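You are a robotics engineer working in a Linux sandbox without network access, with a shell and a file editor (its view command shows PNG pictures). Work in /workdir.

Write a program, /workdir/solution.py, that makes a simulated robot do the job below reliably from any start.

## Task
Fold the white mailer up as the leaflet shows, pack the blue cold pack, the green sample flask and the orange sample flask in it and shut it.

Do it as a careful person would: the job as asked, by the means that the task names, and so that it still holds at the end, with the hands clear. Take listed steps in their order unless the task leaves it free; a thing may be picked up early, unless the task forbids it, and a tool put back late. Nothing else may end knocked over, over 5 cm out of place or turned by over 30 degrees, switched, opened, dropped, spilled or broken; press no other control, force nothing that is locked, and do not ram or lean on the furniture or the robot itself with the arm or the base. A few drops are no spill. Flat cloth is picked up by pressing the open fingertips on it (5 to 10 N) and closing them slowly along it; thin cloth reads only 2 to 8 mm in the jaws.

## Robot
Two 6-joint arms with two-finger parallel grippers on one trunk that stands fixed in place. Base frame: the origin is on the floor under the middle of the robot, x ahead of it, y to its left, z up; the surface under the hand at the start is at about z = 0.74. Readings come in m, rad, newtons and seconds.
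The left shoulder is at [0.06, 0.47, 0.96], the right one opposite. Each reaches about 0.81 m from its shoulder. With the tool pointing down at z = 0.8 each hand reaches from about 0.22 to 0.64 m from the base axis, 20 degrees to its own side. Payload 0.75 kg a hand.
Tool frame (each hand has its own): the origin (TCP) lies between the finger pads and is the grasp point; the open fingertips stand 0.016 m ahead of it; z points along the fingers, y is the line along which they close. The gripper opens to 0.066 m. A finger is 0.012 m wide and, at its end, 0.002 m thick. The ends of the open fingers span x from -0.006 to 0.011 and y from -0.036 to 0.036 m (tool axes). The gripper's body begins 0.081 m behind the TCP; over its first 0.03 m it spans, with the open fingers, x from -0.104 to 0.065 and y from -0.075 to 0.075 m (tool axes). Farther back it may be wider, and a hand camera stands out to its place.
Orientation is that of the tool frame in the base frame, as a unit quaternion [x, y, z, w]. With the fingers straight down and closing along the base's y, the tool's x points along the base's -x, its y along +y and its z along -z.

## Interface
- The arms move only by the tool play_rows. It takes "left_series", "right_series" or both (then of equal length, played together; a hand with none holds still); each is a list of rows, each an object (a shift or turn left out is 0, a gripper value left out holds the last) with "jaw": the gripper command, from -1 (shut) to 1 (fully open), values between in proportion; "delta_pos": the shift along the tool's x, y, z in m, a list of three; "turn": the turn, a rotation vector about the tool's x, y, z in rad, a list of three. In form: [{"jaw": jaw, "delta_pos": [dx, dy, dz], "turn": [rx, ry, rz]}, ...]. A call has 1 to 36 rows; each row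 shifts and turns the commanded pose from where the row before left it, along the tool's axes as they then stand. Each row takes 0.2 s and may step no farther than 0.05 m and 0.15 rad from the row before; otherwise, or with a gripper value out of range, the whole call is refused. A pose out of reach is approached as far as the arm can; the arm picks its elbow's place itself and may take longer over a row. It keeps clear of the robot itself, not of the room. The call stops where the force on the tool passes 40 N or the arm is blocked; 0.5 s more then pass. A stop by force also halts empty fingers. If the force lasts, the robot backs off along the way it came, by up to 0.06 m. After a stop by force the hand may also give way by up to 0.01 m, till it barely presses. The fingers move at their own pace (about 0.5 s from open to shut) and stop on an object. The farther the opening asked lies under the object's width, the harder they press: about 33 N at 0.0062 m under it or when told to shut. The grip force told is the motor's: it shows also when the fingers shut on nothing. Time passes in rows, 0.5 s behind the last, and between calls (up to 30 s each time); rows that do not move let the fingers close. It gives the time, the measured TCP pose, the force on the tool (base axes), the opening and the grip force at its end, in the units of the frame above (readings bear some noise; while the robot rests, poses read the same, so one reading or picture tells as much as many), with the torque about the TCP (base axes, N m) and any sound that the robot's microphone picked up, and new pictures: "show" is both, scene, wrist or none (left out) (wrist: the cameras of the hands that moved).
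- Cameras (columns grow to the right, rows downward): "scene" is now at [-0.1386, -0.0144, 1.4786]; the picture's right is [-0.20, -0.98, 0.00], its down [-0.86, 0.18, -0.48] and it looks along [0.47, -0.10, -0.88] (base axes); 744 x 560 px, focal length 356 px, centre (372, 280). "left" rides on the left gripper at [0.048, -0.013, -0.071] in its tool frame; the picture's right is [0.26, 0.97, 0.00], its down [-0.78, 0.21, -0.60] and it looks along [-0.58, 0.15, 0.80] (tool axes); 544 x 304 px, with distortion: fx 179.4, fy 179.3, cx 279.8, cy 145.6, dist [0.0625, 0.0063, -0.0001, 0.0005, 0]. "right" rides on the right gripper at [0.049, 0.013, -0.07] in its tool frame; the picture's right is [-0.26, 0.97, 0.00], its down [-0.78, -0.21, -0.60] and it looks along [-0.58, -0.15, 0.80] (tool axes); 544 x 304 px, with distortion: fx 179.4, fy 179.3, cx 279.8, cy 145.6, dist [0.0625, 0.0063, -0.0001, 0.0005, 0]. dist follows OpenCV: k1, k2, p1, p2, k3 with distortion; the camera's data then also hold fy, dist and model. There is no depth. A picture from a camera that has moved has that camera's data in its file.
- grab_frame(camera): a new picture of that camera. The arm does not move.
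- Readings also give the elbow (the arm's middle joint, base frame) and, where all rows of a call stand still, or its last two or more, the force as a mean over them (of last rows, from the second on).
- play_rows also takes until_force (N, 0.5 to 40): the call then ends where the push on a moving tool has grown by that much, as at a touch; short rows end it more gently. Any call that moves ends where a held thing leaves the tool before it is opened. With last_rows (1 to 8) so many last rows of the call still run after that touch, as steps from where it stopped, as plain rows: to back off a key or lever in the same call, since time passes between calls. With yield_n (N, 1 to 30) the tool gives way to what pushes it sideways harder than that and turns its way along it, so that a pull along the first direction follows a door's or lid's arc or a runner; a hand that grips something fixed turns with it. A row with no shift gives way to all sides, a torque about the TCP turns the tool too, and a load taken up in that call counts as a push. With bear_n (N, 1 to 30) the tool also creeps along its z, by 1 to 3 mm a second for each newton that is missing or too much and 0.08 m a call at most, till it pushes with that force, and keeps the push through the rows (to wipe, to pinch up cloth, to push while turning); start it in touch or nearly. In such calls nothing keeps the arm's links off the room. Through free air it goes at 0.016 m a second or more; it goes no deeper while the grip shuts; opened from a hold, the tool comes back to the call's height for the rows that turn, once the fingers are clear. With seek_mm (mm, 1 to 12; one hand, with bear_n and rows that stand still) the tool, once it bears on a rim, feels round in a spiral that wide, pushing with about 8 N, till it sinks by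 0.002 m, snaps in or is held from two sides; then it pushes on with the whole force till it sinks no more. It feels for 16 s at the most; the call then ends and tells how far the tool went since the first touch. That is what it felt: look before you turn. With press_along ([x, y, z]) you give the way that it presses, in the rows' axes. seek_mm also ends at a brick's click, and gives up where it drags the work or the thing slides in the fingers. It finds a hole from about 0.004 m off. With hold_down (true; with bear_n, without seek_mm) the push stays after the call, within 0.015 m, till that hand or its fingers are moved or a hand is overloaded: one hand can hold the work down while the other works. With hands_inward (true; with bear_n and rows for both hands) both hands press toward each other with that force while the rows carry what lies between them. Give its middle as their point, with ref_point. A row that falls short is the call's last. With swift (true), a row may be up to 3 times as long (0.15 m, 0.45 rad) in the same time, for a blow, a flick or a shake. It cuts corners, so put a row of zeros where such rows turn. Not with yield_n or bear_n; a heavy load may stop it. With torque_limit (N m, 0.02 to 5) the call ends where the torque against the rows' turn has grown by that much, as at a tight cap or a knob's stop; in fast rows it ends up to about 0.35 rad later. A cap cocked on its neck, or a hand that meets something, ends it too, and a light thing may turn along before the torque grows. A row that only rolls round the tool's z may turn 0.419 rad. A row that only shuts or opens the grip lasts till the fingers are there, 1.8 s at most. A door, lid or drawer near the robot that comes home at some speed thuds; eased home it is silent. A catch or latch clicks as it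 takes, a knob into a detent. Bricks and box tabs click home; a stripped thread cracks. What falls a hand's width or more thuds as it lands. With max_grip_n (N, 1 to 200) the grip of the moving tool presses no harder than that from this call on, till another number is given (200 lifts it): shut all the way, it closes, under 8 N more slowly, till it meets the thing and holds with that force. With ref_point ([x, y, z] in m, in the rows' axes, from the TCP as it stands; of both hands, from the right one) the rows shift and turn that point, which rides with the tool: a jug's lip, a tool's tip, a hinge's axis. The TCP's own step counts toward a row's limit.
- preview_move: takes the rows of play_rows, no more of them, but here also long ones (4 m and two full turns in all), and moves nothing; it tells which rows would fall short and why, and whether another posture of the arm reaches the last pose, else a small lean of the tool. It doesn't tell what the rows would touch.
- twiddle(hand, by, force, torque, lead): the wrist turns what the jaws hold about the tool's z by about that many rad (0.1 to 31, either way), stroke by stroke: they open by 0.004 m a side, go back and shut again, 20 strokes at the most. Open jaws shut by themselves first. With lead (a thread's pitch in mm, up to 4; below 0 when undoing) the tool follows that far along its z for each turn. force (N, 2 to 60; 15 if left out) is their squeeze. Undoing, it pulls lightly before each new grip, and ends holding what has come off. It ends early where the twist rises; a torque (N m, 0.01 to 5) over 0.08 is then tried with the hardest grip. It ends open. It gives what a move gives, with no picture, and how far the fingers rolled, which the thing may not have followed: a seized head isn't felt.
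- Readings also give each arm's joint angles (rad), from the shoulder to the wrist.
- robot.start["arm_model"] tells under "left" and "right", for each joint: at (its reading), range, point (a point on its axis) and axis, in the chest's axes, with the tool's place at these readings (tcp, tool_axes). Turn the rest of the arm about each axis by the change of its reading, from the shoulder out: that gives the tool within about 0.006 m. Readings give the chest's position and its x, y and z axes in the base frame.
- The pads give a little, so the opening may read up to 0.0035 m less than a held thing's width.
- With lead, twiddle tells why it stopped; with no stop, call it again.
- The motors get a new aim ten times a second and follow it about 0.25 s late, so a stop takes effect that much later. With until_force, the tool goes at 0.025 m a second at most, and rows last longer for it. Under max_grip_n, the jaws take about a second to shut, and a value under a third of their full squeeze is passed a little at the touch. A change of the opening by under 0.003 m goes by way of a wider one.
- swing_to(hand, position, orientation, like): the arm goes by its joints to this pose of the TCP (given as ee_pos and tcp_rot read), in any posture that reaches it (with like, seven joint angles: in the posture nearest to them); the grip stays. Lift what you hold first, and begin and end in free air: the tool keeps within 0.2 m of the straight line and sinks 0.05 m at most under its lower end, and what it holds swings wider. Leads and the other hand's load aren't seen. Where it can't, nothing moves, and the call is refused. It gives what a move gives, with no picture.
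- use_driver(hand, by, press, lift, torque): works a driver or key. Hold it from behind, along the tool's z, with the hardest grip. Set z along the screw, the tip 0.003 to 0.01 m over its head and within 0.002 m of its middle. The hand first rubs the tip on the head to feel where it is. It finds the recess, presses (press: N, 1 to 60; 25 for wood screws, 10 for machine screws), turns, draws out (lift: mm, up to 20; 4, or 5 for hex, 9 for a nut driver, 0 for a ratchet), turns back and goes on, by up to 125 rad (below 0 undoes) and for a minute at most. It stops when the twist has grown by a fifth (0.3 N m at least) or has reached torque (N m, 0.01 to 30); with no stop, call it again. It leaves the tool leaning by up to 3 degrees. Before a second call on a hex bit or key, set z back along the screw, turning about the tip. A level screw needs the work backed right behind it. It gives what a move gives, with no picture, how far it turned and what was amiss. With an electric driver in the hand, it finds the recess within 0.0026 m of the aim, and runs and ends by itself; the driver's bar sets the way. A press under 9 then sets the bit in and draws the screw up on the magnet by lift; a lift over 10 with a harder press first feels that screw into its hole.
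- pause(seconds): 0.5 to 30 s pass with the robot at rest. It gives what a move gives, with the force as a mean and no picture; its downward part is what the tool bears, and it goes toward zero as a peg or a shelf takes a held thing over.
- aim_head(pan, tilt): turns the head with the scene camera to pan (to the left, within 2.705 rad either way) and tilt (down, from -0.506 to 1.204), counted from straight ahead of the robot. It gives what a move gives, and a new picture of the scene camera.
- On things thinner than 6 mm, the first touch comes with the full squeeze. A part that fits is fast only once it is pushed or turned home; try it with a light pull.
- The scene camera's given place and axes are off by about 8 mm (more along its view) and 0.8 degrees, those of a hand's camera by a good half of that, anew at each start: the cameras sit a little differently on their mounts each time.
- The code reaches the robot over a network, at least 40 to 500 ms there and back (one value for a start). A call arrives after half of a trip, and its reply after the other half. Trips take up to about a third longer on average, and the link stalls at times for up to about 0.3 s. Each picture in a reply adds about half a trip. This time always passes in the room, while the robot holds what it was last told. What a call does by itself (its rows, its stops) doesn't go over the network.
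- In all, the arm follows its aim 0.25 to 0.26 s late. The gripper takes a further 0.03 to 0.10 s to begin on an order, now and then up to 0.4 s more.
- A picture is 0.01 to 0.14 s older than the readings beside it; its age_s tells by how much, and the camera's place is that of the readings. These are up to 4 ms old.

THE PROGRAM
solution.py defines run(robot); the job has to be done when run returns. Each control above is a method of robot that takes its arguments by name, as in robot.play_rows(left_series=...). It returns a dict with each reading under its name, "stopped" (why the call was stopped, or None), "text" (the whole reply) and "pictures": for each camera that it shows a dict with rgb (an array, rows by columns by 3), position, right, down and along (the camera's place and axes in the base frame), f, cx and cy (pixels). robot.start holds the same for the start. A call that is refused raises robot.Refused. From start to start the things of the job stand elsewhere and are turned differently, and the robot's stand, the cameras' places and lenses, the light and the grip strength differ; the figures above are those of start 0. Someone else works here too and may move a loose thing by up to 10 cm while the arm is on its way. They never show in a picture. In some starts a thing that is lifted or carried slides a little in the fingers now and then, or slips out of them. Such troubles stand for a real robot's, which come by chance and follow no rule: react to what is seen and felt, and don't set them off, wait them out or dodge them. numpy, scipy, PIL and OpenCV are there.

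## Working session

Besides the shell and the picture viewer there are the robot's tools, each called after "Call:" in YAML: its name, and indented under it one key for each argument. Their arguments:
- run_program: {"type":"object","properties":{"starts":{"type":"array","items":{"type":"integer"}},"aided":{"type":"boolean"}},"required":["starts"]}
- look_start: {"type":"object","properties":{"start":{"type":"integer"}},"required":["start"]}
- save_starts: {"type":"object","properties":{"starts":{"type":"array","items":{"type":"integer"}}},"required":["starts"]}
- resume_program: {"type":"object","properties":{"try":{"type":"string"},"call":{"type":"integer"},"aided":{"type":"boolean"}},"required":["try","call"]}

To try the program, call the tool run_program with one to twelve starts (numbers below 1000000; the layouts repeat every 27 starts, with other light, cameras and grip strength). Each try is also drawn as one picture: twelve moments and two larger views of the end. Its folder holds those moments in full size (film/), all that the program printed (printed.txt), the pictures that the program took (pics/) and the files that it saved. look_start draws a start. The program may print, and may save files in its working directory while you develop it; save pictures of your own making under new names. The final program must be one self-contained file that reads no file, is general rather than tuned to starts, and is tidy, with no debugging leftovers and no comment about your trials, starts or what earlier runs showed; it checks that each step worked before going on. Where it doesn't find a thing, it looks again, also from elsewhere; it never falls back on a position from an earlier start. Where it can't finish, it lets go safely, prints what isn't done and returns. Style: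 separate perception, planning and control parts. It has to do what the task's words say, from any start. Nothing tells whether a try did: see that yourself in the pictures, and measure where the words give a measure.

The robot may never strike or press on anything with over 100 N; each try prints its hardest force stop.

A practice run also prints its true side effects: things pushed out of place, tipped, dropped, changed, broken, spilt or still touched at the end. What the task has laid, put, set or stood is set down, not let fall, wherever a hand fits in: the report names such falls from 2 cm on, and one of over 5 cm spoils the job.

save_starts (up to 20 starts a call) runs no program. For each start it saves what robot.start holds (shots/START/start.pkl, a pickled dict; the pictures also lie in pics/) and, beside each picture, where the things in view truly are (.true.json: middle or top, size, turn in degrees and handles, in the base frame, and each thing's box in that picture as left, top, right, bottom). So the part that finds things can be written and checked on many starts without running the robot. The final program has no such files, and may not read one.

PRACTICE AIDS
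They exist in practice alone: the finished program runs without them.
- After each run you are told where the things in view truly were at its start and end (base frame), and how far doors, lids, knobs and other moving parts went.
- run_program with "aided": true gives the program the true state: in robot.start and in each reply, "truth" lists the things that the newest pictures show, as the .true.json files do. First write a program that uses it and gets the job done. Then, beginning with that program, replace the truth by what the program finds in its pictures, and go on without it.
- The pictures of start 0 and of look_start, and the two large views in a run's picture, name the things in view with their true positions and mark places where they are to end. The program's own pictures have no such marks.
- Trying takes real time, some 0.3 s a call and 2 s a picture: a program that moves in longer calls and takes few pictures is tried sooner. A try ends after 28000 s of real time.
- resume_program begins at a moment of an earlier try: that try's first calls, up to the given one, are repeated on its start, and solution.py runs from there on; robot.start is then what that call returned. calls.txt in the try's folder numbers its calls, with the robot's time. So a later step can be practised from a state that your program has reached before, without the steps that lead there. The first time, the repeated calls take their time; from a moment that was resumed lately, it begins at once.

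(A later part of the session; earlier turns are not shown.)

View /workdir/tmp/w3.png

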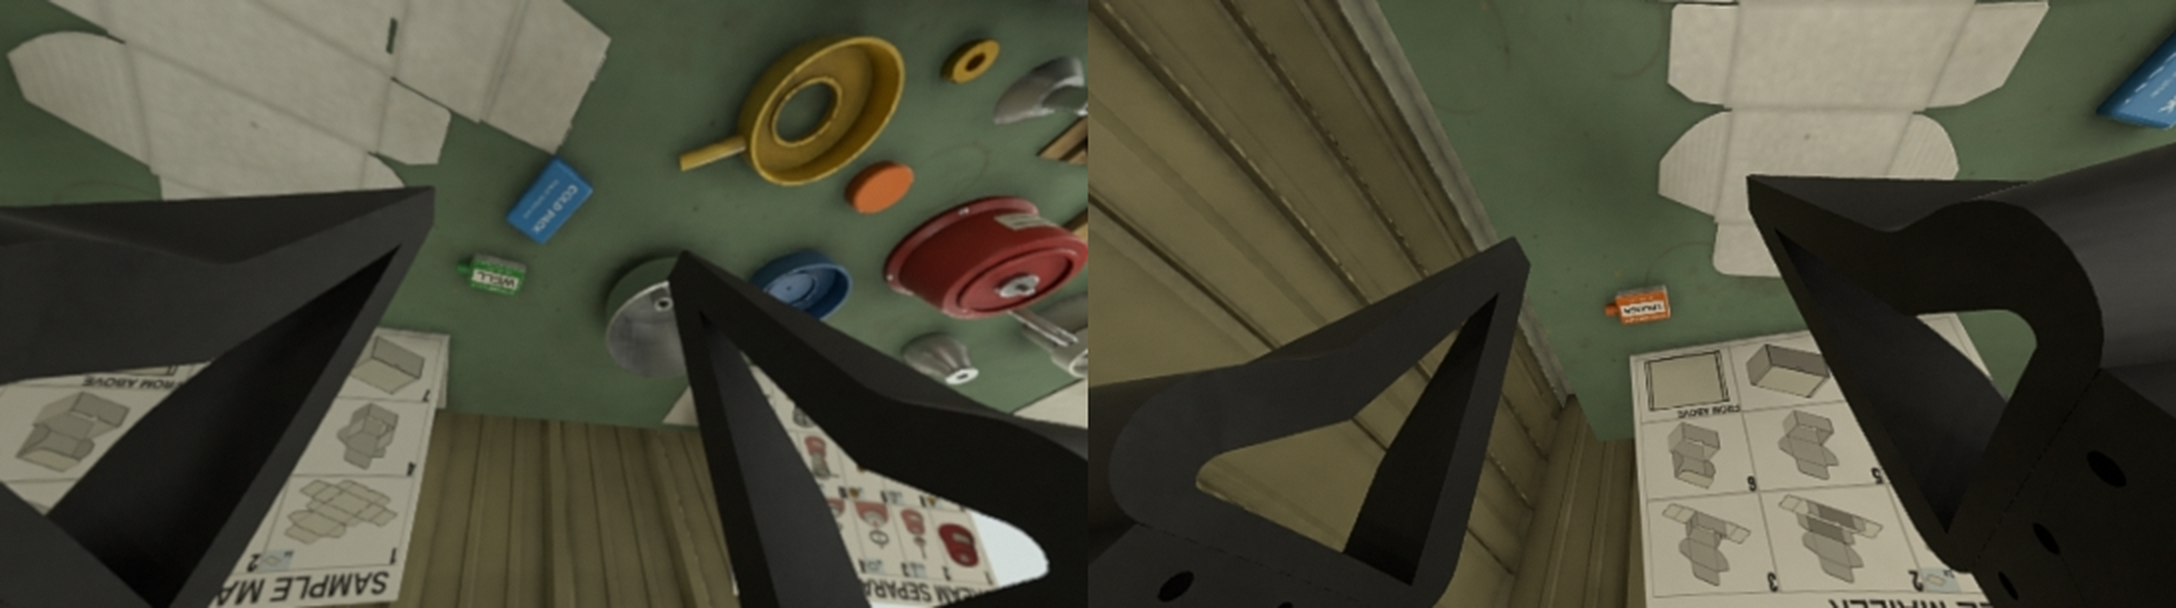

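```bash
cd /workdir; mkdir -p dev; cat > dev/lib0.py <<'E'
import numpy as np, time, pickle, json
from scipy.spatial.transform import Rotation as Rot
np.set_printoptions(precision=4,suppress=True,linewidth=200)
def pose(r,h): return np.array(r[h+'_ee_pos']), Rot.from_quat(r[h+'_tcp_rot']).as_matrix()
DOWN=np.diag([-1.,1,-1])
def rz(a): return Rot.from_rotvec([0,0,np.radians(a)]).as_matrix()
def ry(a): return Rot.from_rotvec([0,np.radians(a),0]).as_matrix()
def rx(a): return Rot.from_rotvec([np.radians(a),0,0]).as_matrix()
def rows_to(p0,R0,p1,R1,n=None,step=0.03,astep=0.12,jaw=None):
    rv=Rot.from_matrix(R0.T@R1).as_rotvec()
    if n is None: n=int(max(1,np.ceil(np.linalg.norm(p1-p0)/step),np.ceil(np.linalg.norm(rv)/astep)))
    out=[];R=R0
    for i in range(n):
        row={'delta_pos':[float(x) for x in R.T@(p1-p0)/n],'turn':[float(x) for x in rv/n]}
        if jaw is not None: row['jaw']=jaw
        out.append(row); R=R@Rot.from_rotvec(rv/n).as_matrix()
    return out
E
cat dev/lib0.py > solution.py; cat >> solution.py <<'E'
def run(robot):
    import os; print(os.getcwd(), os.listdir('.'))
    print([m for m in dir(robot) if not m.startswith('_')])
    r=robot.start
    t=time.time()
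    for i in range(3):
        r=robot.play_rows(left_series=[{}],right_series=[{}])
        print(r['time_s'],r['left_ee_pos'],r['right_ee_pos'],r['right_tcp_rot'],time.time()-t)
    print(r['text']); print(r.keys())
    cmd={h:pose(robot.start,h) for h in ['left','right']}
    def go(h,p,R,show=None,jaw=None):
        nonlocal r
        kw={h+'_series':rows_to(*cmd[h],np.array(p),R,jaw=jaw)}
        if show: kw['show']=show
        r=robot.play_rows(**kw); cmd[h]=(np.array(p),R)
        q,Q=pose(r,h)
        print(h,r['time_s'],'err',q-p,np.degrees(Rot.from_matrix(Q@R.T).as_rotvec()),r[h+'_ft_force'],r['stopped'],time.time()-t)
    go('right',[0.30,-0.2,0.98],DOWN@ry(0),'both')
    print(r['text']); print(r.get('truth'))
    go('right',[0.32,-0.2,0.93],ry(25)@DOWN,'both')
    go('right',[0.45,-0.2,0.93],ry(25)@DOWN,'both')
    go('right',[0.55,-0.27,0.98],ry(-25)@DOWN,'both')
    go('right',[0.36,-0.25,0.9],DOWN,'both',jaw=-1)
    go('left',[0.36,-0.05,0.9],rz(-90)@DOWN,'both')
    go('right',[0.36,-0.25,0.9],rz(90)@DOWN,'both',jaw=-1)
    go('right',[0.36,-0.25,0.9],rz(45)@DOWN,'both',jaw=1)
    print(robot.preview_move(right_series=[{'delta_pos':[0.3,0,0]}]))
E
```

```text
(no output)
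```

Call:
run_program:
  starts: [6]
  aided: true

```text
start 6: the program ran to its end; ended at 23 s after 12 calls; force stops 0; side effects: none; picture: runs/004_start6/film.png
truly, at the start (base frame, m): white mailer middle [0.263, -0.204, 0.741], turned -91.0 degrees; blue cold pack middle [0.353, 0.103, 0.748], turned -2.0 degrees; white mailer inside top [0.267, -0.204, 0.743], turned -91.0 degrees; green sample flask middle [0.52, 0.022, 0.749], turned -88.0 degrees; orange sample flask middle [0.414, -0.417, 0.749], turned -76.0 degrees; white mailer right lid wing middle [0.451, -0.318, 0.741], turned to 0.0 degrees (shut 90.0, open 0.0); white mailer left inner wall middle [0.268, 0.008, 0.741], turned to 0.0 degrees (shut 90.0, open 0.0); white mailer left back ear middle [0.36, -0.089, 0.741], turned to 0.0 degrees (shut 90.0, open 0.0); white mailer left wall top middle [0.267, -0.032, 0.741], turned to 0.0 degrees (shut 90.0, open 0.0); white mailer right back ear middle [0.355, -0.322, 0.741], turned to 0.0 degrees (shut 90.0, open 0.0); white mailer left outer wall middle [0.266, -0.073, 0.741], turned to -0.0 degrees (shut 90.0, open 0.0); white mailer left lid wing middle [0.456, -0.098, 0.741], turned to 0.0 degrees (shut 90.0, open 0.0); white mailer lid middle [0.454, -0.208, 0.741], turned to -0.0 degrees (shut 90.0, open 0.0); white mailer right wall top middle [0.259, -0.375, 0.741], turned to 0.0 degrees (shut 90.0, open 0.0); white mailer right inner wall middle [0.258, -0.416, 0.741], turned to 0.0 degrees (shut 90.0, open 0.0); white mailer right outer wall middle [0.26, -0.335, 0.741], turned to -0.0 degrees (shut 90.0, open 0.0)
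truly, at the end (base frame, m): white mailer middle [0.263, -0.204, 0.741], turned -91.0 degrees; blue cold pack middle [0.353, 0.103, 0.748], turned -2.0 degrees; white mailer inside top [0.267, -0.204, 0.743], turned -91.0 degrees; green sample flask middle [0.52, 0.022, 0.749], turned -88.0 degrees; orange sample flask middle [0.414, -0.417, 0.749], turned -76.0 degrees; white mailer back wall middle [0.359, -0.206, 0.741], turned to -0.0 degrees (shut 90.0, open 0.0); white mailer right back ear middle [0.355, -0.322, 0.741], turned to 0.0 degrees (shut 90.0, open 0.0); white mailer lid middle [0.454, -0.208, 0.741], turned to -0.0 degrees (shut 90.0, open 0.0); white mailer right lid wing middle [0.451, -0.318, 0.741], turned to 0.0 degrees (shut 90.0, open 0.0); white mailer right outer wall middle [0.26, -0.335, 0.741], turned to -0.0 degrees (shut 90.0, open 0.0); white mailer right wall top middle [0.259, -0.375, 0.741], turned to 0.0 degrees (shut 90.0, open 0.0); white mailer left back ear middle [0.36, -0.089, 0.741], turned to 0.0 degrees (shut 90.0, open 0.0); white mailer left wall top middle [0.267, -0.032, 0.741], turned to 0.0 degrees (shut 90.0, open 0.0); white mailer left lid wing middle [0.456, -0.098, 0.741], turned to 0.0 degrees (shut 90.0, open 0.0); white mailer left inner wall middle [0.268, 0.008, 0.741], turned to 0.0 degrees (shut 90.0, open 0.0); white mailer tuck flap middle [0.545, -0.21, 0.741], turned to -0.0 degrees (shut 90.0, open 0.0)
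truly, parts that move: white mailer right lid wing turns from 90 (shut) to 0 (open) degrees: 0 at the start, 0 to 0 on the way, 0 at the end; white mailer left inner wall turns from 90 (shut) to 0 (open) degrees: 0 at the start, 0 to 0 on the way, 0 at the end; white mailer left back ear turns from 90 (shut) to 0 (open) degrees: 0 at the start, 0 to 0 on the way, 0 at the end; white mailer left wall top turns from 90 (shut) to 0 (open) degrees: 0 at the start, 0 to 0 on the way, 0 at the end; white mailer right back ear turns from 90 (shut) to 0 (open) degrees: 0 at the start, 0 to 0 on the way, 0 at the end; white mailer left outer wall turns from 90 (shut) to 0 (open) degrees: -0 at the start, -0 to -0 on the way, -0 at the end; white mailer left lid wing turns from 90 (shut) to 0 (open) degrees: 0 at the start, 0 to 0 on the way, 0 at the end; white mailer lid turns from 90 (shut) to 0 (open) degrees: -0 at the start, -0 to -0 on the way, -0 at the end
foot_top_z': [0.74, 0.758]}, {'name': 'orange sample flask', 'centre': [0.414, -0.417, 0.749], 'size': [0.082, 0.045, 0.018], 'yaw': -76.0, 'tilt': 0, 'foot_top_z': [0.74, 0.758]}, {'name': 'white mailer back wall', 'centre': [0.359, -0.206, 0.741], 'moves': 'turns', 'axis': [-0.02, -1.0, 0.0], 'pivot': [0.322, -0.205, 0.741], 'now': -0.0, 'shut_open': [90.0, 0.0]}, {'name': 'white mailer right back ear', 'centre': [0.355, -0.322, 0.741], 'handles': [[0.351, -0.342, 0.741]], 'moves': 'turns', 'axis': [-1.0, 0.02, 0.0], 'pivot': [0.358, -0.296, 0.741], 'now': 0.0, 'shut_open': [90.0, 0.0]}, {'name': 'white mailer lid', 'centre': [0.454, -0.208, 0.741], 'moves': 'turns', 'axis': [-0.02, -1.0, 0.0], 'pivot': [0.397, -0.207, 0.741], 'now': -0.0, 'shut_open': [90.0, 0.0]}, {'name': 'white mailer right lid wing', 'centre': [0.451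, -0.318, 0.741], 'handles': [[0.462, -0.348, 0.741]], 'moves': 'turns', 'axis': [-1.0, 0.02, 0.0], 'pivot': [0.451, -0.29, 0.741], 'now': 0.0, 'shut_open': [90.0, 0.0]}, {'name': 'white mailer right outer wall', 'centre': [0.26, -0.335, 0.741], 'moves': 'turns', 'axis': [-1.0, 0.02, 0.0], 'pivot': [0.261, -0.297, 0.741], 'now': -0.0, 'shut_open': [90.0, 0.0]}, {'name': 'white mailer right wall top', 'centre': [0.259, -0.375, 0.741], 'moves': 'turns', 'axis': [-1.0, 0.02, 0.0], 'pivot': [0.259, -0.372, 0.741], 'now': 0.0, 'shut_open': [90.0, 0.0]}, {'name': 'white mailer left back ear', 'centre': [0.36, -0.089, 0.741], 'handles': [[0.357, -0.069, 0.741]], 'moves': 'turns', 'axis': [1.0, -0.02, 0.0], 'pivot': [0.362, -0.116, 0.741], 'now': 0.0, 'shut_open': [90.0, 0.0]}, {'name': 'white mailer left wall top', 'centre': [0.267, -0.032, 0.741], 'moves': 'turns', 'axis': [1.0, -0.02, 0.0], 'pivot': [0.267, -0.035, 0.741], 'now': 0.0, 'shut_open': [90.0, 0.0]}, {'name': 'white mailer left lid wing', 'centre': [0.456, -0.098, 0.741], 'handles': [[0.468, -0.068, 0.741]], 'moves': 'turns', 'axis': [1.0, -0.02, 0.0], 'pivot': [0.454, -0.126, 0.741], 'now': 0.0, 'shut_open': [90.0, 0.0]}, {'name': 'white mailer left inner wall', 'centre': [0.268, 0.008, 0.741], 'handles': [[0.268, 0.038, 0.741]], 'moves': 'turns', 'axis': [1.0, -0.02, 0.0], 'pivot': [0.267, -0.029, 0.741], 'now': 0.0, 'shut_open': [90.0, 0.0]}, {'name': 'white mailer tuck flap', 'centre': [0.545, -0.21, 0.741], 'handles': [[0.571, -0.21, 0.741]], 'moves': 'turns', 'axis': [-0.02, -1.0, 0.0], 'pivot': [0.511, -0.209, 0.741], 'now': -0.0, 'shut_open': [90.0, 0.0]}], 'pictures': {}}
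```

```bash
cd /workdir; ls runs/004_start6 runs/004_start6/*/; cut -c1-400 runs/004_start6/printed.txt; cat runs/004_start6/calls.txt | cut -c1-200
```

```text
runs/004_start6:
calls.txt
film
film.png
pics
printed.txt
solution.py

runs/004_start6/film/:
00_0s.png
01_5s.png
02_7s.png
03_7s.png
04_9s.png
05_12s.png
06_14s.png
07_16s.png
08_20s.png
09_20s.png
10_23s.png
11_23s.png

runs/004_start6/pics/:
000_left.json
000_left.png
000_right.json
000_right.png
000_scene.json
000_scene.png
004_right.json
004_right.png
004_scene.json
004_scene.png
005_right.json
005_right.png
005_scene.json
005_scene.png
006_right.json
006_right.png
006_scene.json
006_scene.png
007_right.json
007_right.png
007_scene.json
007_scene.png
008_right.json
008_right.png
008_scene.json
008_scene.png
009_left.json
009_left.png
009_scene.json
009_scene.png
010_right.json
010_right.png
010_scene.json
010_scene.png
011_right.json
011_right.png
011_scene.json
011_scene.png
/workdir/runs/004_start6 ['.link', 'solution.py', 'printed.txt', 'pics']
['Refused', 'start']
0.9 [0.3531, -0.0015, 0.9832] [0.4331, -0.3796, 0.9978] [-0.001, 1.0, -0.002, -0.009] 0.746795654296875
1.9 [0.3531, -0.0015, 0.9832] [0.4331, -0.3797, 0.9977] [-0.001, 1.0, -0.002, -0.009] 1.3722021579742432
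2.8 [0.3531, -0.0015, 0.9834] [0.4331, -0.3797, 0.9977] [-0.001, 1.0, -0.002, -0.009] 2.016420841217041
time_s: 2.8
left_ee_pos: [0.3531, -0.0015, 0.9834]
left_tcp_rot: [0.003, 1.0, 0.016, -0.009]
left_ft_force: [6.6, -10.2, 0.2]
left_mean force: [6.51, -10.8, 0.18]
left_wrist_torque: [0.1, 0.04, -0.02]
left_grip_width: 0.0658
left_gripper_force: 0.0
left_joint angles: [1.014, 0.941, 0.0, 0.309, 0.0, 1.929, 1.009]
left_elbow: [0.2111, 0.233, 1.0879]
right_ee_pos: [0.4331, -0.3797, 0.9977]
right_tcp_rot: [-0.001, 1.0, -0.002, -0.009]
right_ft_force: [2.5, 1.4, 1.9]
right_mean force: [2.47, 1.14, 1.21]
right_wrist_torque: [-0.13, 0.06, -0.03]
right_grip_width: 0.0662
right_gripper_force: 0.1
right_joint angles: [0.237, 0.11, 0.0, 1.642, 0.002, 1.407, 0.234]
right_elbow: [0.1485, -0.4478, 1.2508]
left joints allow a turn about the tool's z of: [4.014, -1.92]
right joints allow a turn about the tool's z of: [2.793, -3.142]
chest position: [-0.0, 0.0001, 0.9598]
chest axes: [[1.0, 0.0, 0.0], [0.0, 1.0, 0.0], [0.0, 0.0, 1.0]]
head pan, tilt: [-0.443, 1.021]
dict_keys(['stopped', 'text', 'time_s', 'left_ee_pos', 'left_tcp_rot', 'left_ft_force', 'left_mean force', 'left_wrist_torque', 'left_grip_width', 'left_gripper_force', 'left_joint angles', 'left_elbow', 'right_ee_pos', 'right_tcp_rot', 'right_ft_force', 'right_mean force', 'right_wrist_torque', 'right_grip_width', 'right_gripper_force', 'right_joint angles', 'right_elbow', "left joints allow a tu
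right 5.2 err [ 0.0004 -0.0039  0.001 ] [-0.4584 -0.1146  0.1146] [-4.2, -4.8, -0.5] None 4.849549055099487
time_s: 5.2
left_ee_pos: [0.3531, -0.0014, 0.9831]
left_tcp_rot: [0.003, 1.0, 0.016, -0.009]
left_ft_force: [6.5, -11.0, 0.3]
left_wrist_torque: [0.09, 0.07, 0.02]
left_grip_width: 0.0658
left_gripper_force: 0.1
left_joint angles: [1.014, 0.939, 0.0, 0.312, 0.0, 1.927, 1.009]
left_elbow: [0.2071, 0.2338, 1.0838]
right_ee_pos: [0.3004, -0.2039, 0.981]
right_tcp_rot: [-0.001, 1.0, -0.004, 0.001]
right_ft_force: [-4.2, -4.8, -0.5]
right_wrist_torque: [-0.05, 0.14, 0.1]
right_grip_width: 0.0662
right_gripper_force: 0.0
right_joint angles: [0.84, 0.033, 0.0, 1.798, -0.005, 1.314, 0.838]
right_elbow: [0.1078, -0.4181, 1.259]
right joints allow a turn about the tool's z of: [2.094, -3.84]
chest position: [-0.0, 0.0001, 0.9598]
chest axes: [[1.0, 0.0, 0.0], [0.0, 1.0, 0.0], [0.0, 0.0, 1.0]]
head pan, tilt: [-0.443, 1.021]
[{'name': 'white mailer', 'centre': [0.263, -0.204, 0.741], 'size': [0.186, 0.118, 0.003], 'yaw': -91.0, 'tilt': 0, 'foot_top_z': [0.74, 0.743]}, {'name': 'blue cold pack', 'centre': [0.353, 0.103, 0.748], 'size': [0.09, 0.055, 0.017], 'yaw': -2.0, 'tilt': 0, 'foot_top_z': [0.74, 0.757]}, {'name': 'white mailer inside', 'top': [0.267, -0.204, 0.743], 'size': [0.142, 0.091], 'yaw': -91.0}, {'name':
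right 7.0 err [-0.001  -0.002  -0.0005] [-0.6714 -0.5143  0.1489] [-8.5, -5.5, -1.3] None 7.167740821838379
right 9.1 err [-0.0019  0.0002  0.0001] [-0.4724  0.07   -0.0127] [-14.5, -7.5, -2.1] None 9.69991660118103
right 11.7 err [ 0.0002  0.004  -0.0078] [-0.6214  1.2108  0.6843] [12.5, 6.6, 0.9] None 13.09225845336914
right 14.2 err [ 0.005  -0.001  -0.0022] [-0.573  -0.2292  0.    ] [8.4, 5.2, -1.1] None 16.449184894561768
left 16.4 err [-0.0031  0.0326  0.0592] [ 0.4211 -0.2527 54.8335] [1.8, -0.7, 1.9] None 19.404613733291626
right 20.3 err [ 0.0022 -0.002  -0.0033] [-0.5673  0.081  -0.4862] [6.2, 4.1, -1.4] None 23.875959634780884
right 22.7 err [ 0.0016 -0.0017 -0.0031] [-0.449   0.186   0.6451] [3.8, 1.5, -2.4] None 27.236711978912354
{'stopped': None, 'text': "right hand would fall short: row 1 (row 1: the arm would meet the robot's body; short by 0.046 m and 0.0 rad; no clear posture reaches the last pose from here)", 'right hand would fall short': "row 1 (row 1: the arm would meet the robot's body; short by 0.046 m and 0.0 rad; no clear posture reaches the last pose from here)", 'truth': [{'name': 'white mailer', 'centre': [
1 0.9 s play_rows
2 1.9 s play_rows
3 2.8 s play_rows
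4 5.2 s play_rows
5 7.0 s play_rows
6 9.1 s play_rows
7 11.7 s play_rows
8 14.2 s play_rows
9 16.4 s play_rows
10 20.3 s play_rows
11 22.7 s play_rows
12 23.2 s preview_move
```

View /workdir/runs/004_start6/film.png

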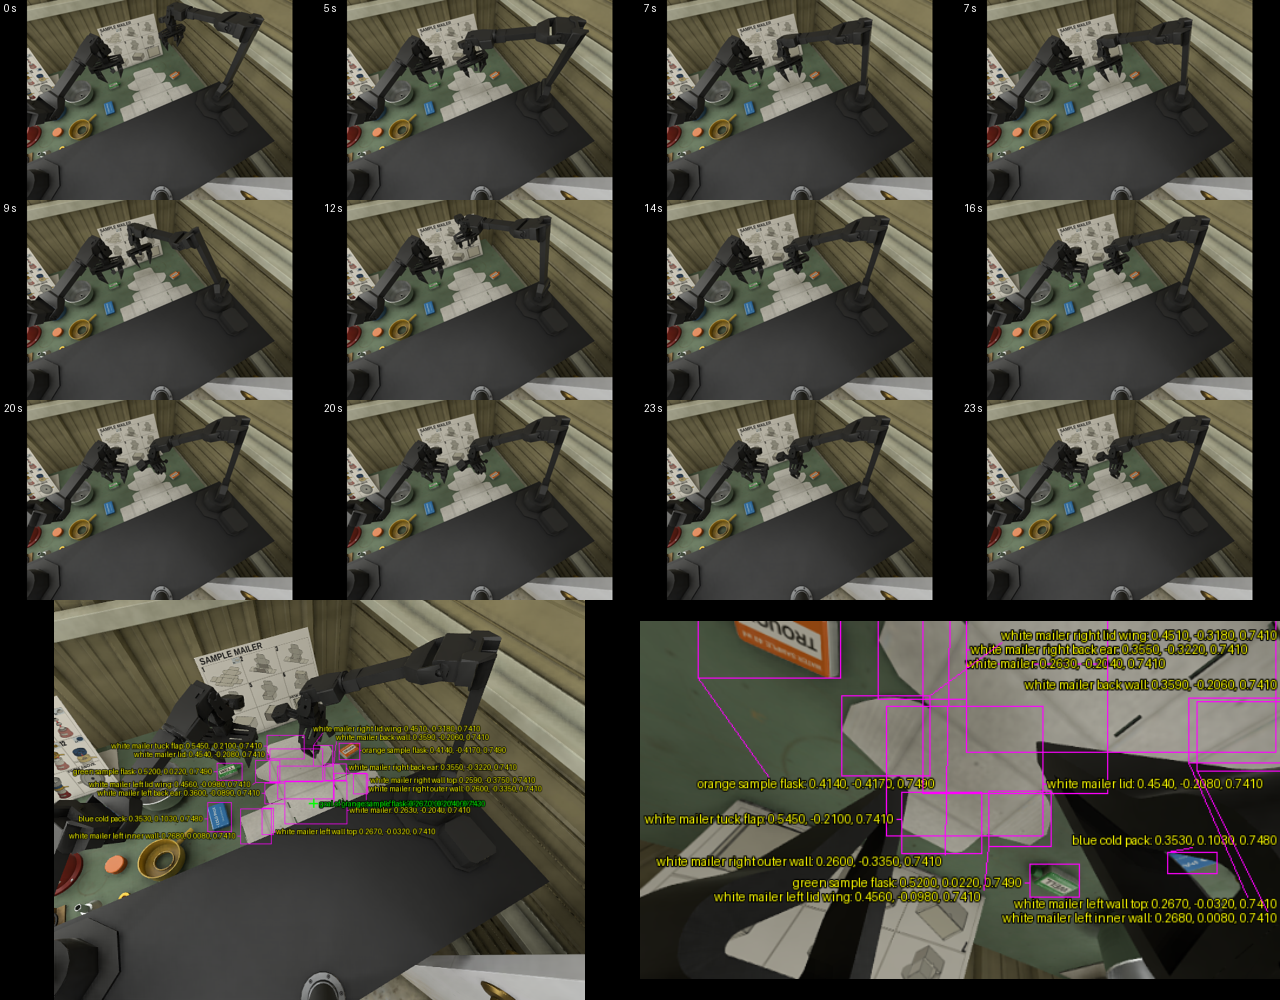

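```bash
cd /workdir; cat > dev/mont.py <<'E'
import sys, numpy as np, cv2, os
from PIL import Image
# usage: mont.py out cols scale files...
out,cols,scale=sys.argv[1],int(sys.argv[2]),float(sys.argv[3])
ims=[]
for f in sys.argv[4:]:
    crop=None
    if ':' in f: f,c=f.split(':'); crop=[int(x) for x in c.split(',')]
    im=np.array(Image.open(f).convert('RGB'))
    if crop: im=im[crop[1]:crop[3],crop[0]:crop[2]]
    if ('left' in f or 'right' in f) : im=im[::-1,::-1]
    im=cv2.resize(im,None,fx=scale,fy=scale,interpolation=cv2.INTER_CUBIC)
    im=(255*(im/255.)**0.75).astype(np.uint8)
    cv2.putText(im,os.path.basename(f)[:-4],(4,16),0,0.55,(255,255,0),1)
    ims.append(im)
h=max(i.shape[0] for i in ims); w=max(i.shape[1] for i in ims)
rows=-(-len(ims)//cols); M=np.zeros((rows*h,cols*w,3),np.uint8)
for k,i in enumerate(ims): M[k//cols*h:k//cols*h+i.shape[0],k%cols*w:k%cols*w+i.shape[1]]=i
Image.fromarray(M).save(out)
E
P=runs/004_start6/pics; python3 dev/mont.py tmp/a.png 2 1.6 $P/00[4-8]_right.png $P/009_left.png $P/01[01]_right.png
```

```text
(no output)
```

View /workdir/tmp/a.png

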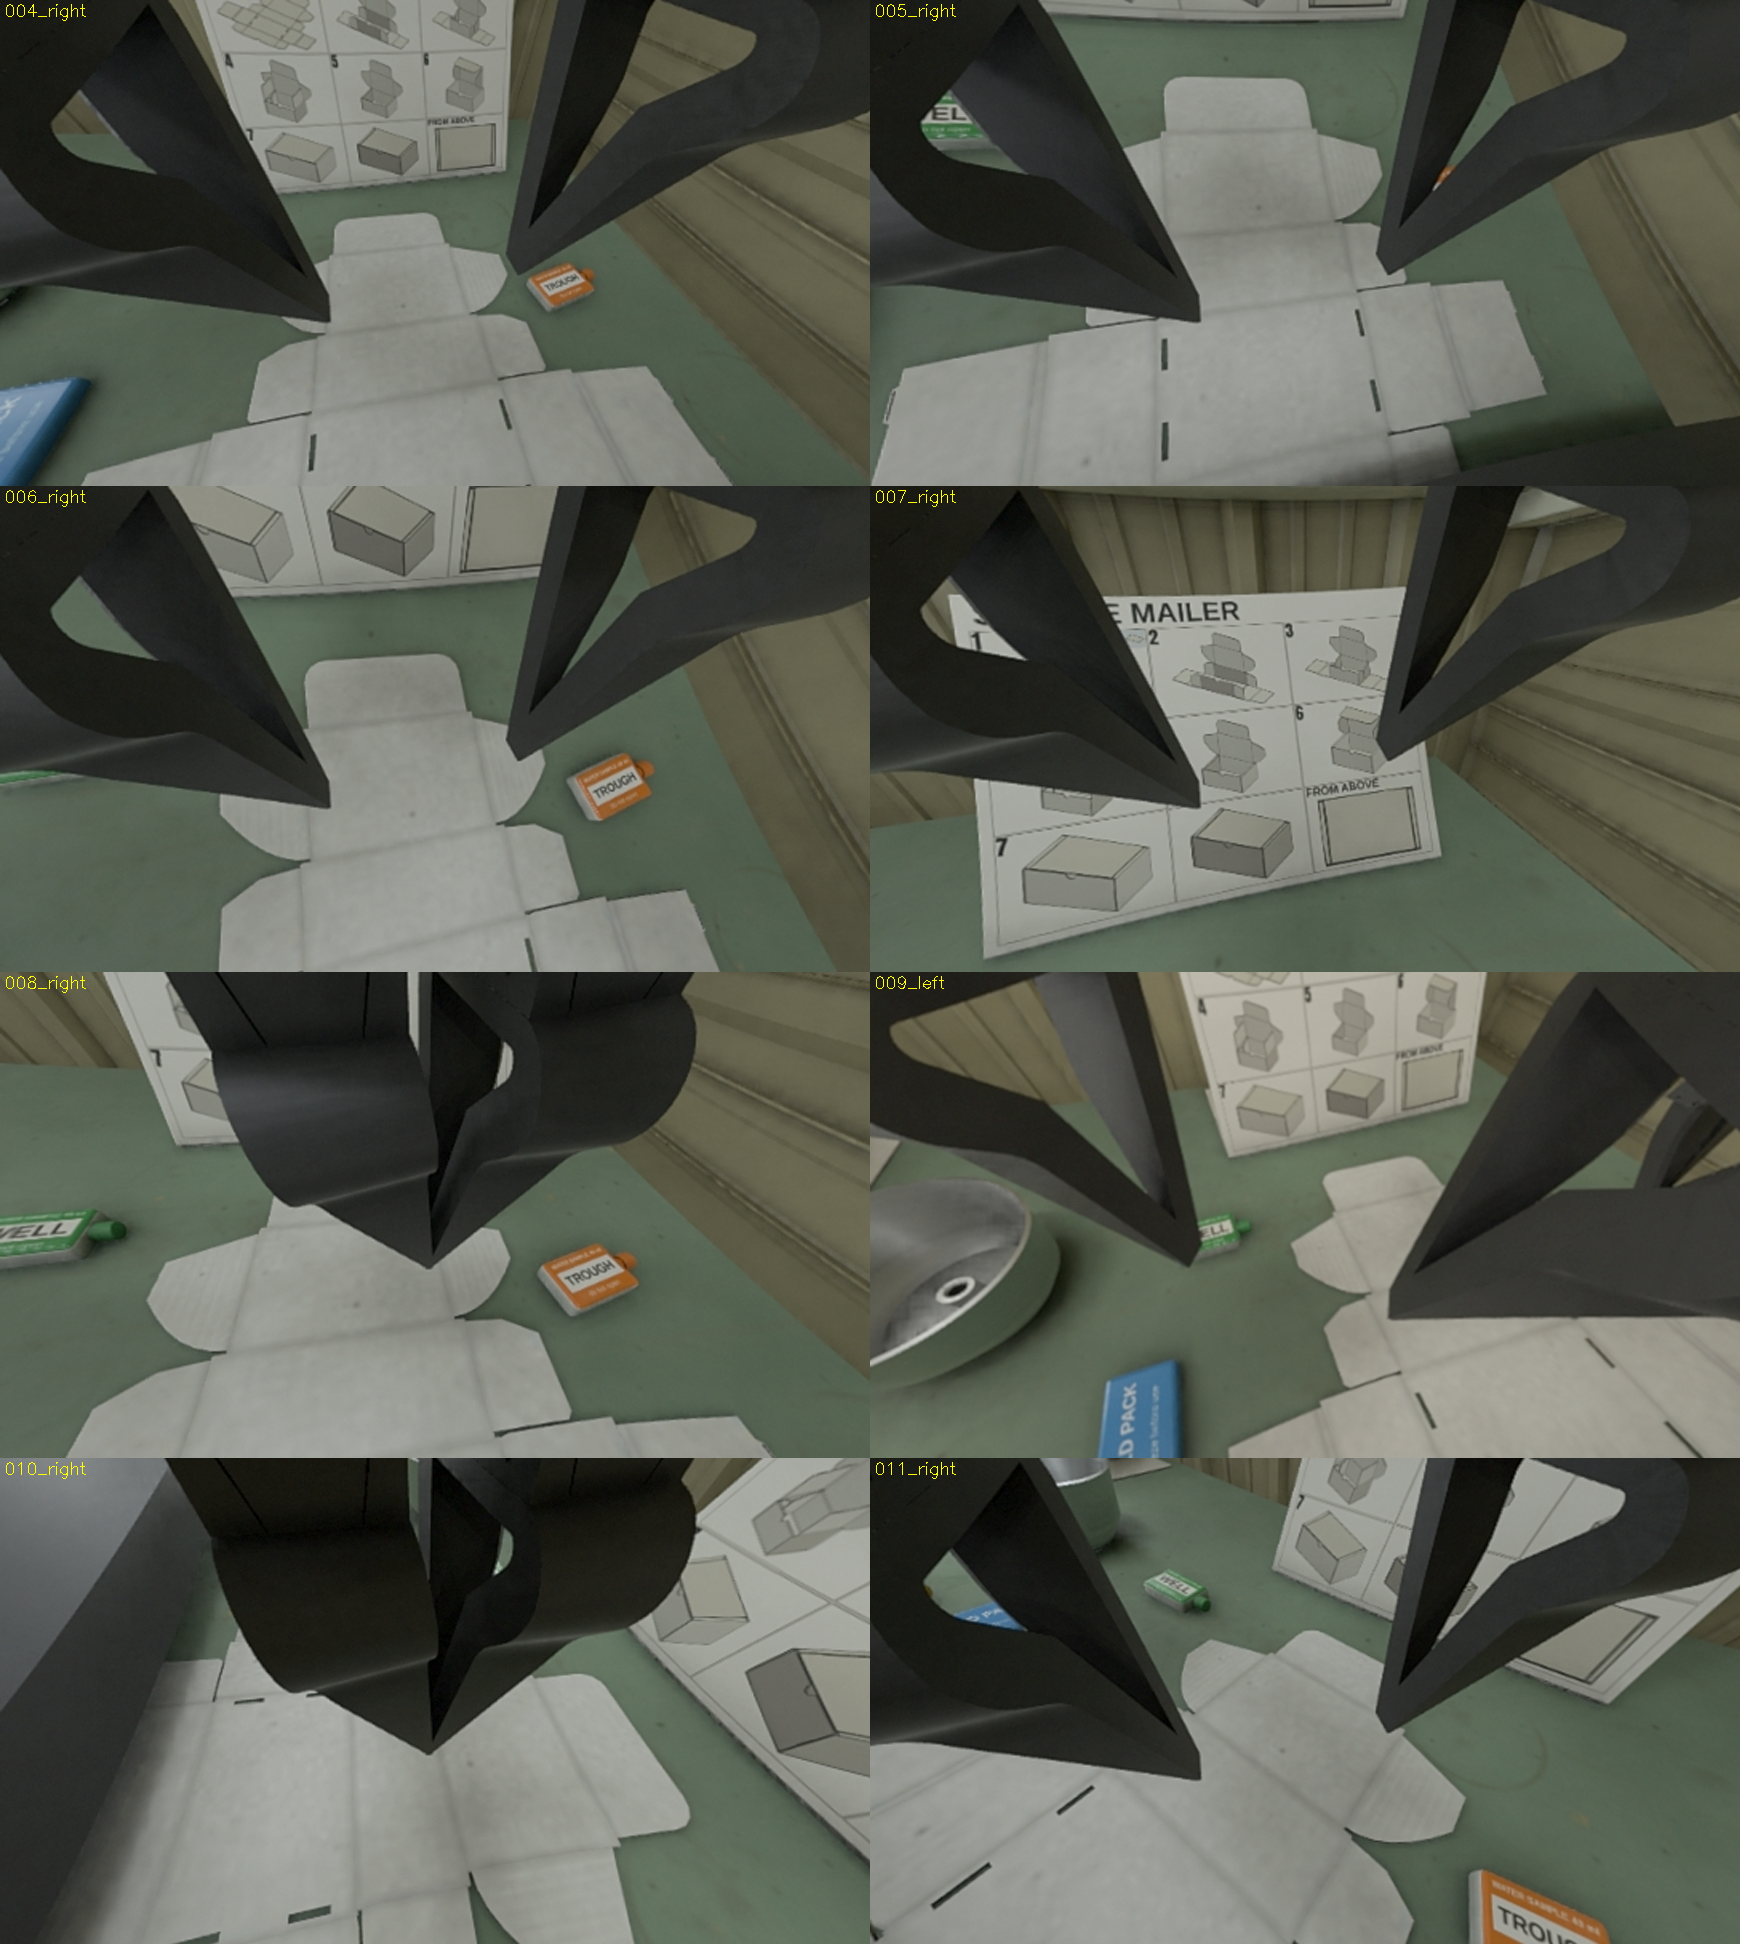

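```bash
cd /workdir; cat dev/lib0.py > solution.py; cat >> solution.py <<'E'
def run(robot):
    r=robot.start
    cmd={h:pose(robot.start,h) for h in ['left','right']}
    log=[]
    def keep(r): log.append({k:v for k,v in r.items()})
    def go(h,p,R,show=None,jaw=None):
        nonlocal r
        kw={h+'_series':rows_to(*cmd[h],np.array(p),R,jaw=jaw)+[{}]}
        if show: kw['show']=show
        r=robot.play_rows(**kw); keep(r)
        q,Q=pose(r,h); cmd[h]=(np.array(p),R) if np.linalg.norm(q-p)<0.015 else (q,Q)
        print(len(log),h,r['time_s'],'err',q-p,np.degrees(Rot.from_matrix(Q@R.T).as_rotvec()),r['stopped'])
    go('left',[0.35,0.3,1.05],DOWN)
    # blank from above
    go('right',[0.30,-0.2,0.93],ry(35)@DOWN,'wrist')
    go('right',[0.27,-0.2,0.86],ry(10)@DOWN,'wrist')
    go('right',[0.35,-0.2,0.90],ry(20)@DOWN,'wrist')
    for j in [0.5,0,-0.5,-1,1]: go('right',[0.35,-0.2,0.90],ry(20)@DOWN,'wrist',jaw=j)
    go('right',[0.33,-0.2,0.90],rz(90)@DOWN,'wrist')
    go('right',[0.26,-0.2,0.88],rz(90)@ry(20)@DOWN,'wrist')
    go('right',[0.26,-0.12,0.88],rz(90)@ry(20)@DOWN,'wrist')
    go('right',[0.26,-0.3,0.88],rz(90)@ry(20)@DOWN,'wrist')
    go('right',[0.35,-0.2,1.0],DOWN)
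    # gripper near the head
    H=rz(90)@ry(-90)@DOWN
    go('right',[0.25,-0.05,1.15],rz(90)@DOWN)
    go('right',[0.12,0.06,1.28],H)
    r=robot.aim_head(pan=0.0,tilt=0.65); keep(r)
    for a in [45,90,135,180,90,0,-45]:
        go('right',[0.12,0.06,1.28],H@rz(a),'scene')
    go('right',[0.12,0.06,1.28],H@rz(50),'scene',jaw=-1)
    pickle.dump(log,open('log.pkl','wb'))
E
```

```text
(no output)
```

Call:
run_program:
  starts: [6]

```text
start 6: the program ran to its end; ended at 64 s after 25 calls; force stops 0; side effects: none; picture: runs/005_start6/film.png
truly, at the start (base frame, m): white mailer middle [0.263, -0.204, 0.741], turned -91.0 degrees; blue cold pack middle [0.353, 0.103, 0.748], turned -2.0 degrees; white mailer inside top [0.267, -0.204, 0.743], turned -91.0 degrees; green sample flask middle [0.52, 0.022, 0.749], turned -88.0 degrees; orange sample flask middle [0.414, -0.417, 0.749], turned -76.0 degrees; white mailer right lid wing middle [0.451, -0.318, 0.741], turned to 0.0 degrees (shut 90.0, open 0.0); white mailer left inner wall middle [0.268, 0.008, 0.741], turned to 0.0 degrees (shut 90.0, open 0.0); white mailer left back ear middle [0.36, -0.089, 0.741], turned to 0.0 degrees (shut 90.0, open 0.0); white mailer left wall top middle [0.267, -0.032, 0.741], turned to 0.0 degrees (shut 90.0, open 0.0); white mailer right back ear middle [0.355, -0.322, 0.741], turned to 0.0 degrees (shut 90.0, open 0.0); white mailer left outer wall middle [0.266, -0.073, 0.741], turned to -0.0 degrees (shut 90.0, open 0.0); white mailer left lid wing middle [0.456, -0.098, 0.741], turned to 0.0 degrees (shut 90.0, open 0.0); white mailer lid middle [0.454, -0.208, 0.741], turned to -0.0 degrees (shut 90.0, open 0.0); white mailer right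 wall top middle [0.259, -0.375, 0.741], turned to 0.0 degrees (shut 90.0, open 0.0); white mailer right inner wall middle [0.258, -0.416, 0.741], turned to 0.0 degrees (shut 90.0, open 0.0); white mailer right outer wall middle [0.26, -0.335, 0.741], turned to -0.0 degrees (shut 90.0, open 0.0)
truly, at the end (base frame, m): white mailer middle [0.263, -0.204, 0.741], turned -91.0 degrees; blue cold pack middle [0.353, 0.103, 0.748], turned -2.0 degrees; white mailer inside top [0.267, -0.204, 0.743], turned -91.0 degrees; green sample flask middle [0.52, 0.022, 0.749], turned -88.0 degrees; orange sample flask middle [0.414, -0.417, 0.749], turned -76.0 degrees; yellow cream spout middle [0.291, 0.262, 0.76], turned -55.0 degrees; orange float middle [0.325, 0.415, 0.75], turned -90.0 degrees; milk tank middle [0.515, 0.245, 0.782], turned -90.0 degrees; blue float chamber middle [0.47, 0.415, 0.758], turned -90.0 degrees; brass bowl nut middle [0.215, 0.4, 0.746], turned -180.0 degrees; disc holder middle [0.225, 0.49, 0.763], turned -90.0 degrees; black sealing ring middle [0.23, 0.592, 0.756], turned -90.0 degrees; white mailer left inner wall middle [0.268, 0.008, 0.741], turned to 0.0 degrees (shut 90.0, open 0.0); ring rest middle [0.23, 0.592, 0.747], turned -90.0 degrees
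truly, parts that move: white mailer right lid wing turns from 90 (shut) to 0 (open) degrees: 0 at the start, 0 to 0 on the way, 0 at the end; white mailer left inner wall turns from 90 (shut) to 0 (open) degrees: 0 at the start, 0 to 0 on the way, 0 at the end; white mailer left back ear turns from 90 (shut) to 0 (open) degrees: 0 at the start, 0 to 0 on the way, 0 at the end; white mailer left wall top turns from 90 (shut) to 0 (open) degrees: 0 at the start, 0 to 0 on the way, 0 at the end; white mailer right back ear turns from 90 (shut) to 0 (open) degrees: 0 at the start, 0 to 0 on the way, 0 at the end; white mailer left outer wall turns from 90 (shut) to 0 (open) degrees: -0 at the start, -0 to -0 on the way, -0 at the end; white mailer left lid wing turns from 90 (shut) to 0 (open) degrees: 0 at the start, 0 to 0 on the way, 0 at the end; white mailer lid turns from 90 (shut) to 0 (open) degrees: -0 at the start, -0 to -0 on the way, -0 at the end
1 left 3.2 err [ 0.0007 -0.0003 -0.0015] [-0.4584  0.2292  0.    ] None
2 right 5.9 err [ 0.0008 -0.0022  0.0004] [-0.3278 -0.4492  0.1034] None
3 right 7.8 err [ 0.0034 -0.002  -0.0019] [-0.4567  0.0983  0.04  ] None
4 right 9.4 err [-0.0014 -0.0022  0.0006] [-0.677  -0.077   0.1194] None
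5 right 10.9 err [-0.001  -0.0018  0.0007] [-0.5643 -0.1898  0.0995] None
6 right 12.4 err [-0.001  -0.0019  0.0009] [-0.5643 -0.1898  0.0995] None
7 right 13.9 err [-0.0005 -0.0015  0.0007] [-0.4515 -0.3028  0.0796] None
8 right 15.4 err [-0.0006 -0.0016  0.0009] [-0.4515 -0.3028  0.0796] None
9 right 17.1 err [-0.0008 -0.0018  0.0012] [-0.5643 -0.1898  0.0995] None
10 right 21.0 err [ 0.0041 -0.0018 -0.0037] [-0.6483  0.1621 -0.9725] None
11 right 22.7 err [ 0.0031 -0.0019  0.0008] [ 0.1295 -0.6243  0.1924] None
12 right 24.4 err [ 0.0028 -0.0046 -0.002 ] [-0.5227 -0.4786  0.0844] None
13 right 26.7 err [ 0.002   0.0014 -0.0013] [-0.3633 -0.3755 -0.2629] None
14 right 30.6 err [-0.0031 -0.0017 -0.0011] [-0.4584  0.      0.8021] None
15 right 34.4 err [ 0.0005 -0.0005 -0.0018] [-0.6479 -0.4859 -0.4049] None
16 right 38.2 err [-0.0005  0.0017 -0.0045] [-0.6875 -0.8021  0.1146] None
18 right 42.2 err [-0.0017  0.002  -0.0051] [-0.4984 -1.1312  0.1444] None
19 right 44.7 err [-0.0007  0.002  -0.0072] [-0.9724 -1.2966 -0.3241] None
20 right 47.2 err [-0.0015  0.002  -0.0055] [-0.4364 -0.9758  0.0053] None
21 right 49.7 err [-0.0023  0.0021 -0.0065] [-0.7452 -1.5476  0.0573] None
22 right 53.7 err [-0.0014  0.002  -0.0069] [-0.6483 -0.5673 -0.2431] None
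23 right 57.6 err [-0.0026  0.0021 -0.0081] [-1.0313 -0.5729  0.2292] None
24 right 60.1 err [-0.0028  0.0021 -0.0073] [-0.7794 -1.0813  0.2352] None
25 right 64.0 err [-0.0025  0.0022 -0.0083] [-1.0043 -1.2544  0.1521] None
```

```bash
cd /workdir; P=runs/005_start6/pics; python3 dev/mont.py tmp/a.png 3 0.9 $P/01[89]_scene.png $P/02[01345]_scene.png;  python3 dev/mont.py tmp/b.png 2 1.4 $P/00[23]_right.png $P/01[0123]_right.png
```

```text
Traceback (most recent call last):
  File "/workdir/dev/mont.py", line 9, in <module>
    im=np.array(Image.open(f).convert('RGB'))
                ~~~~~~~~~~^^^
FileNotFoundError: [Errno 2] No such file or directory: 'runs/005_start6/pics/01[89]_scene.png'
```

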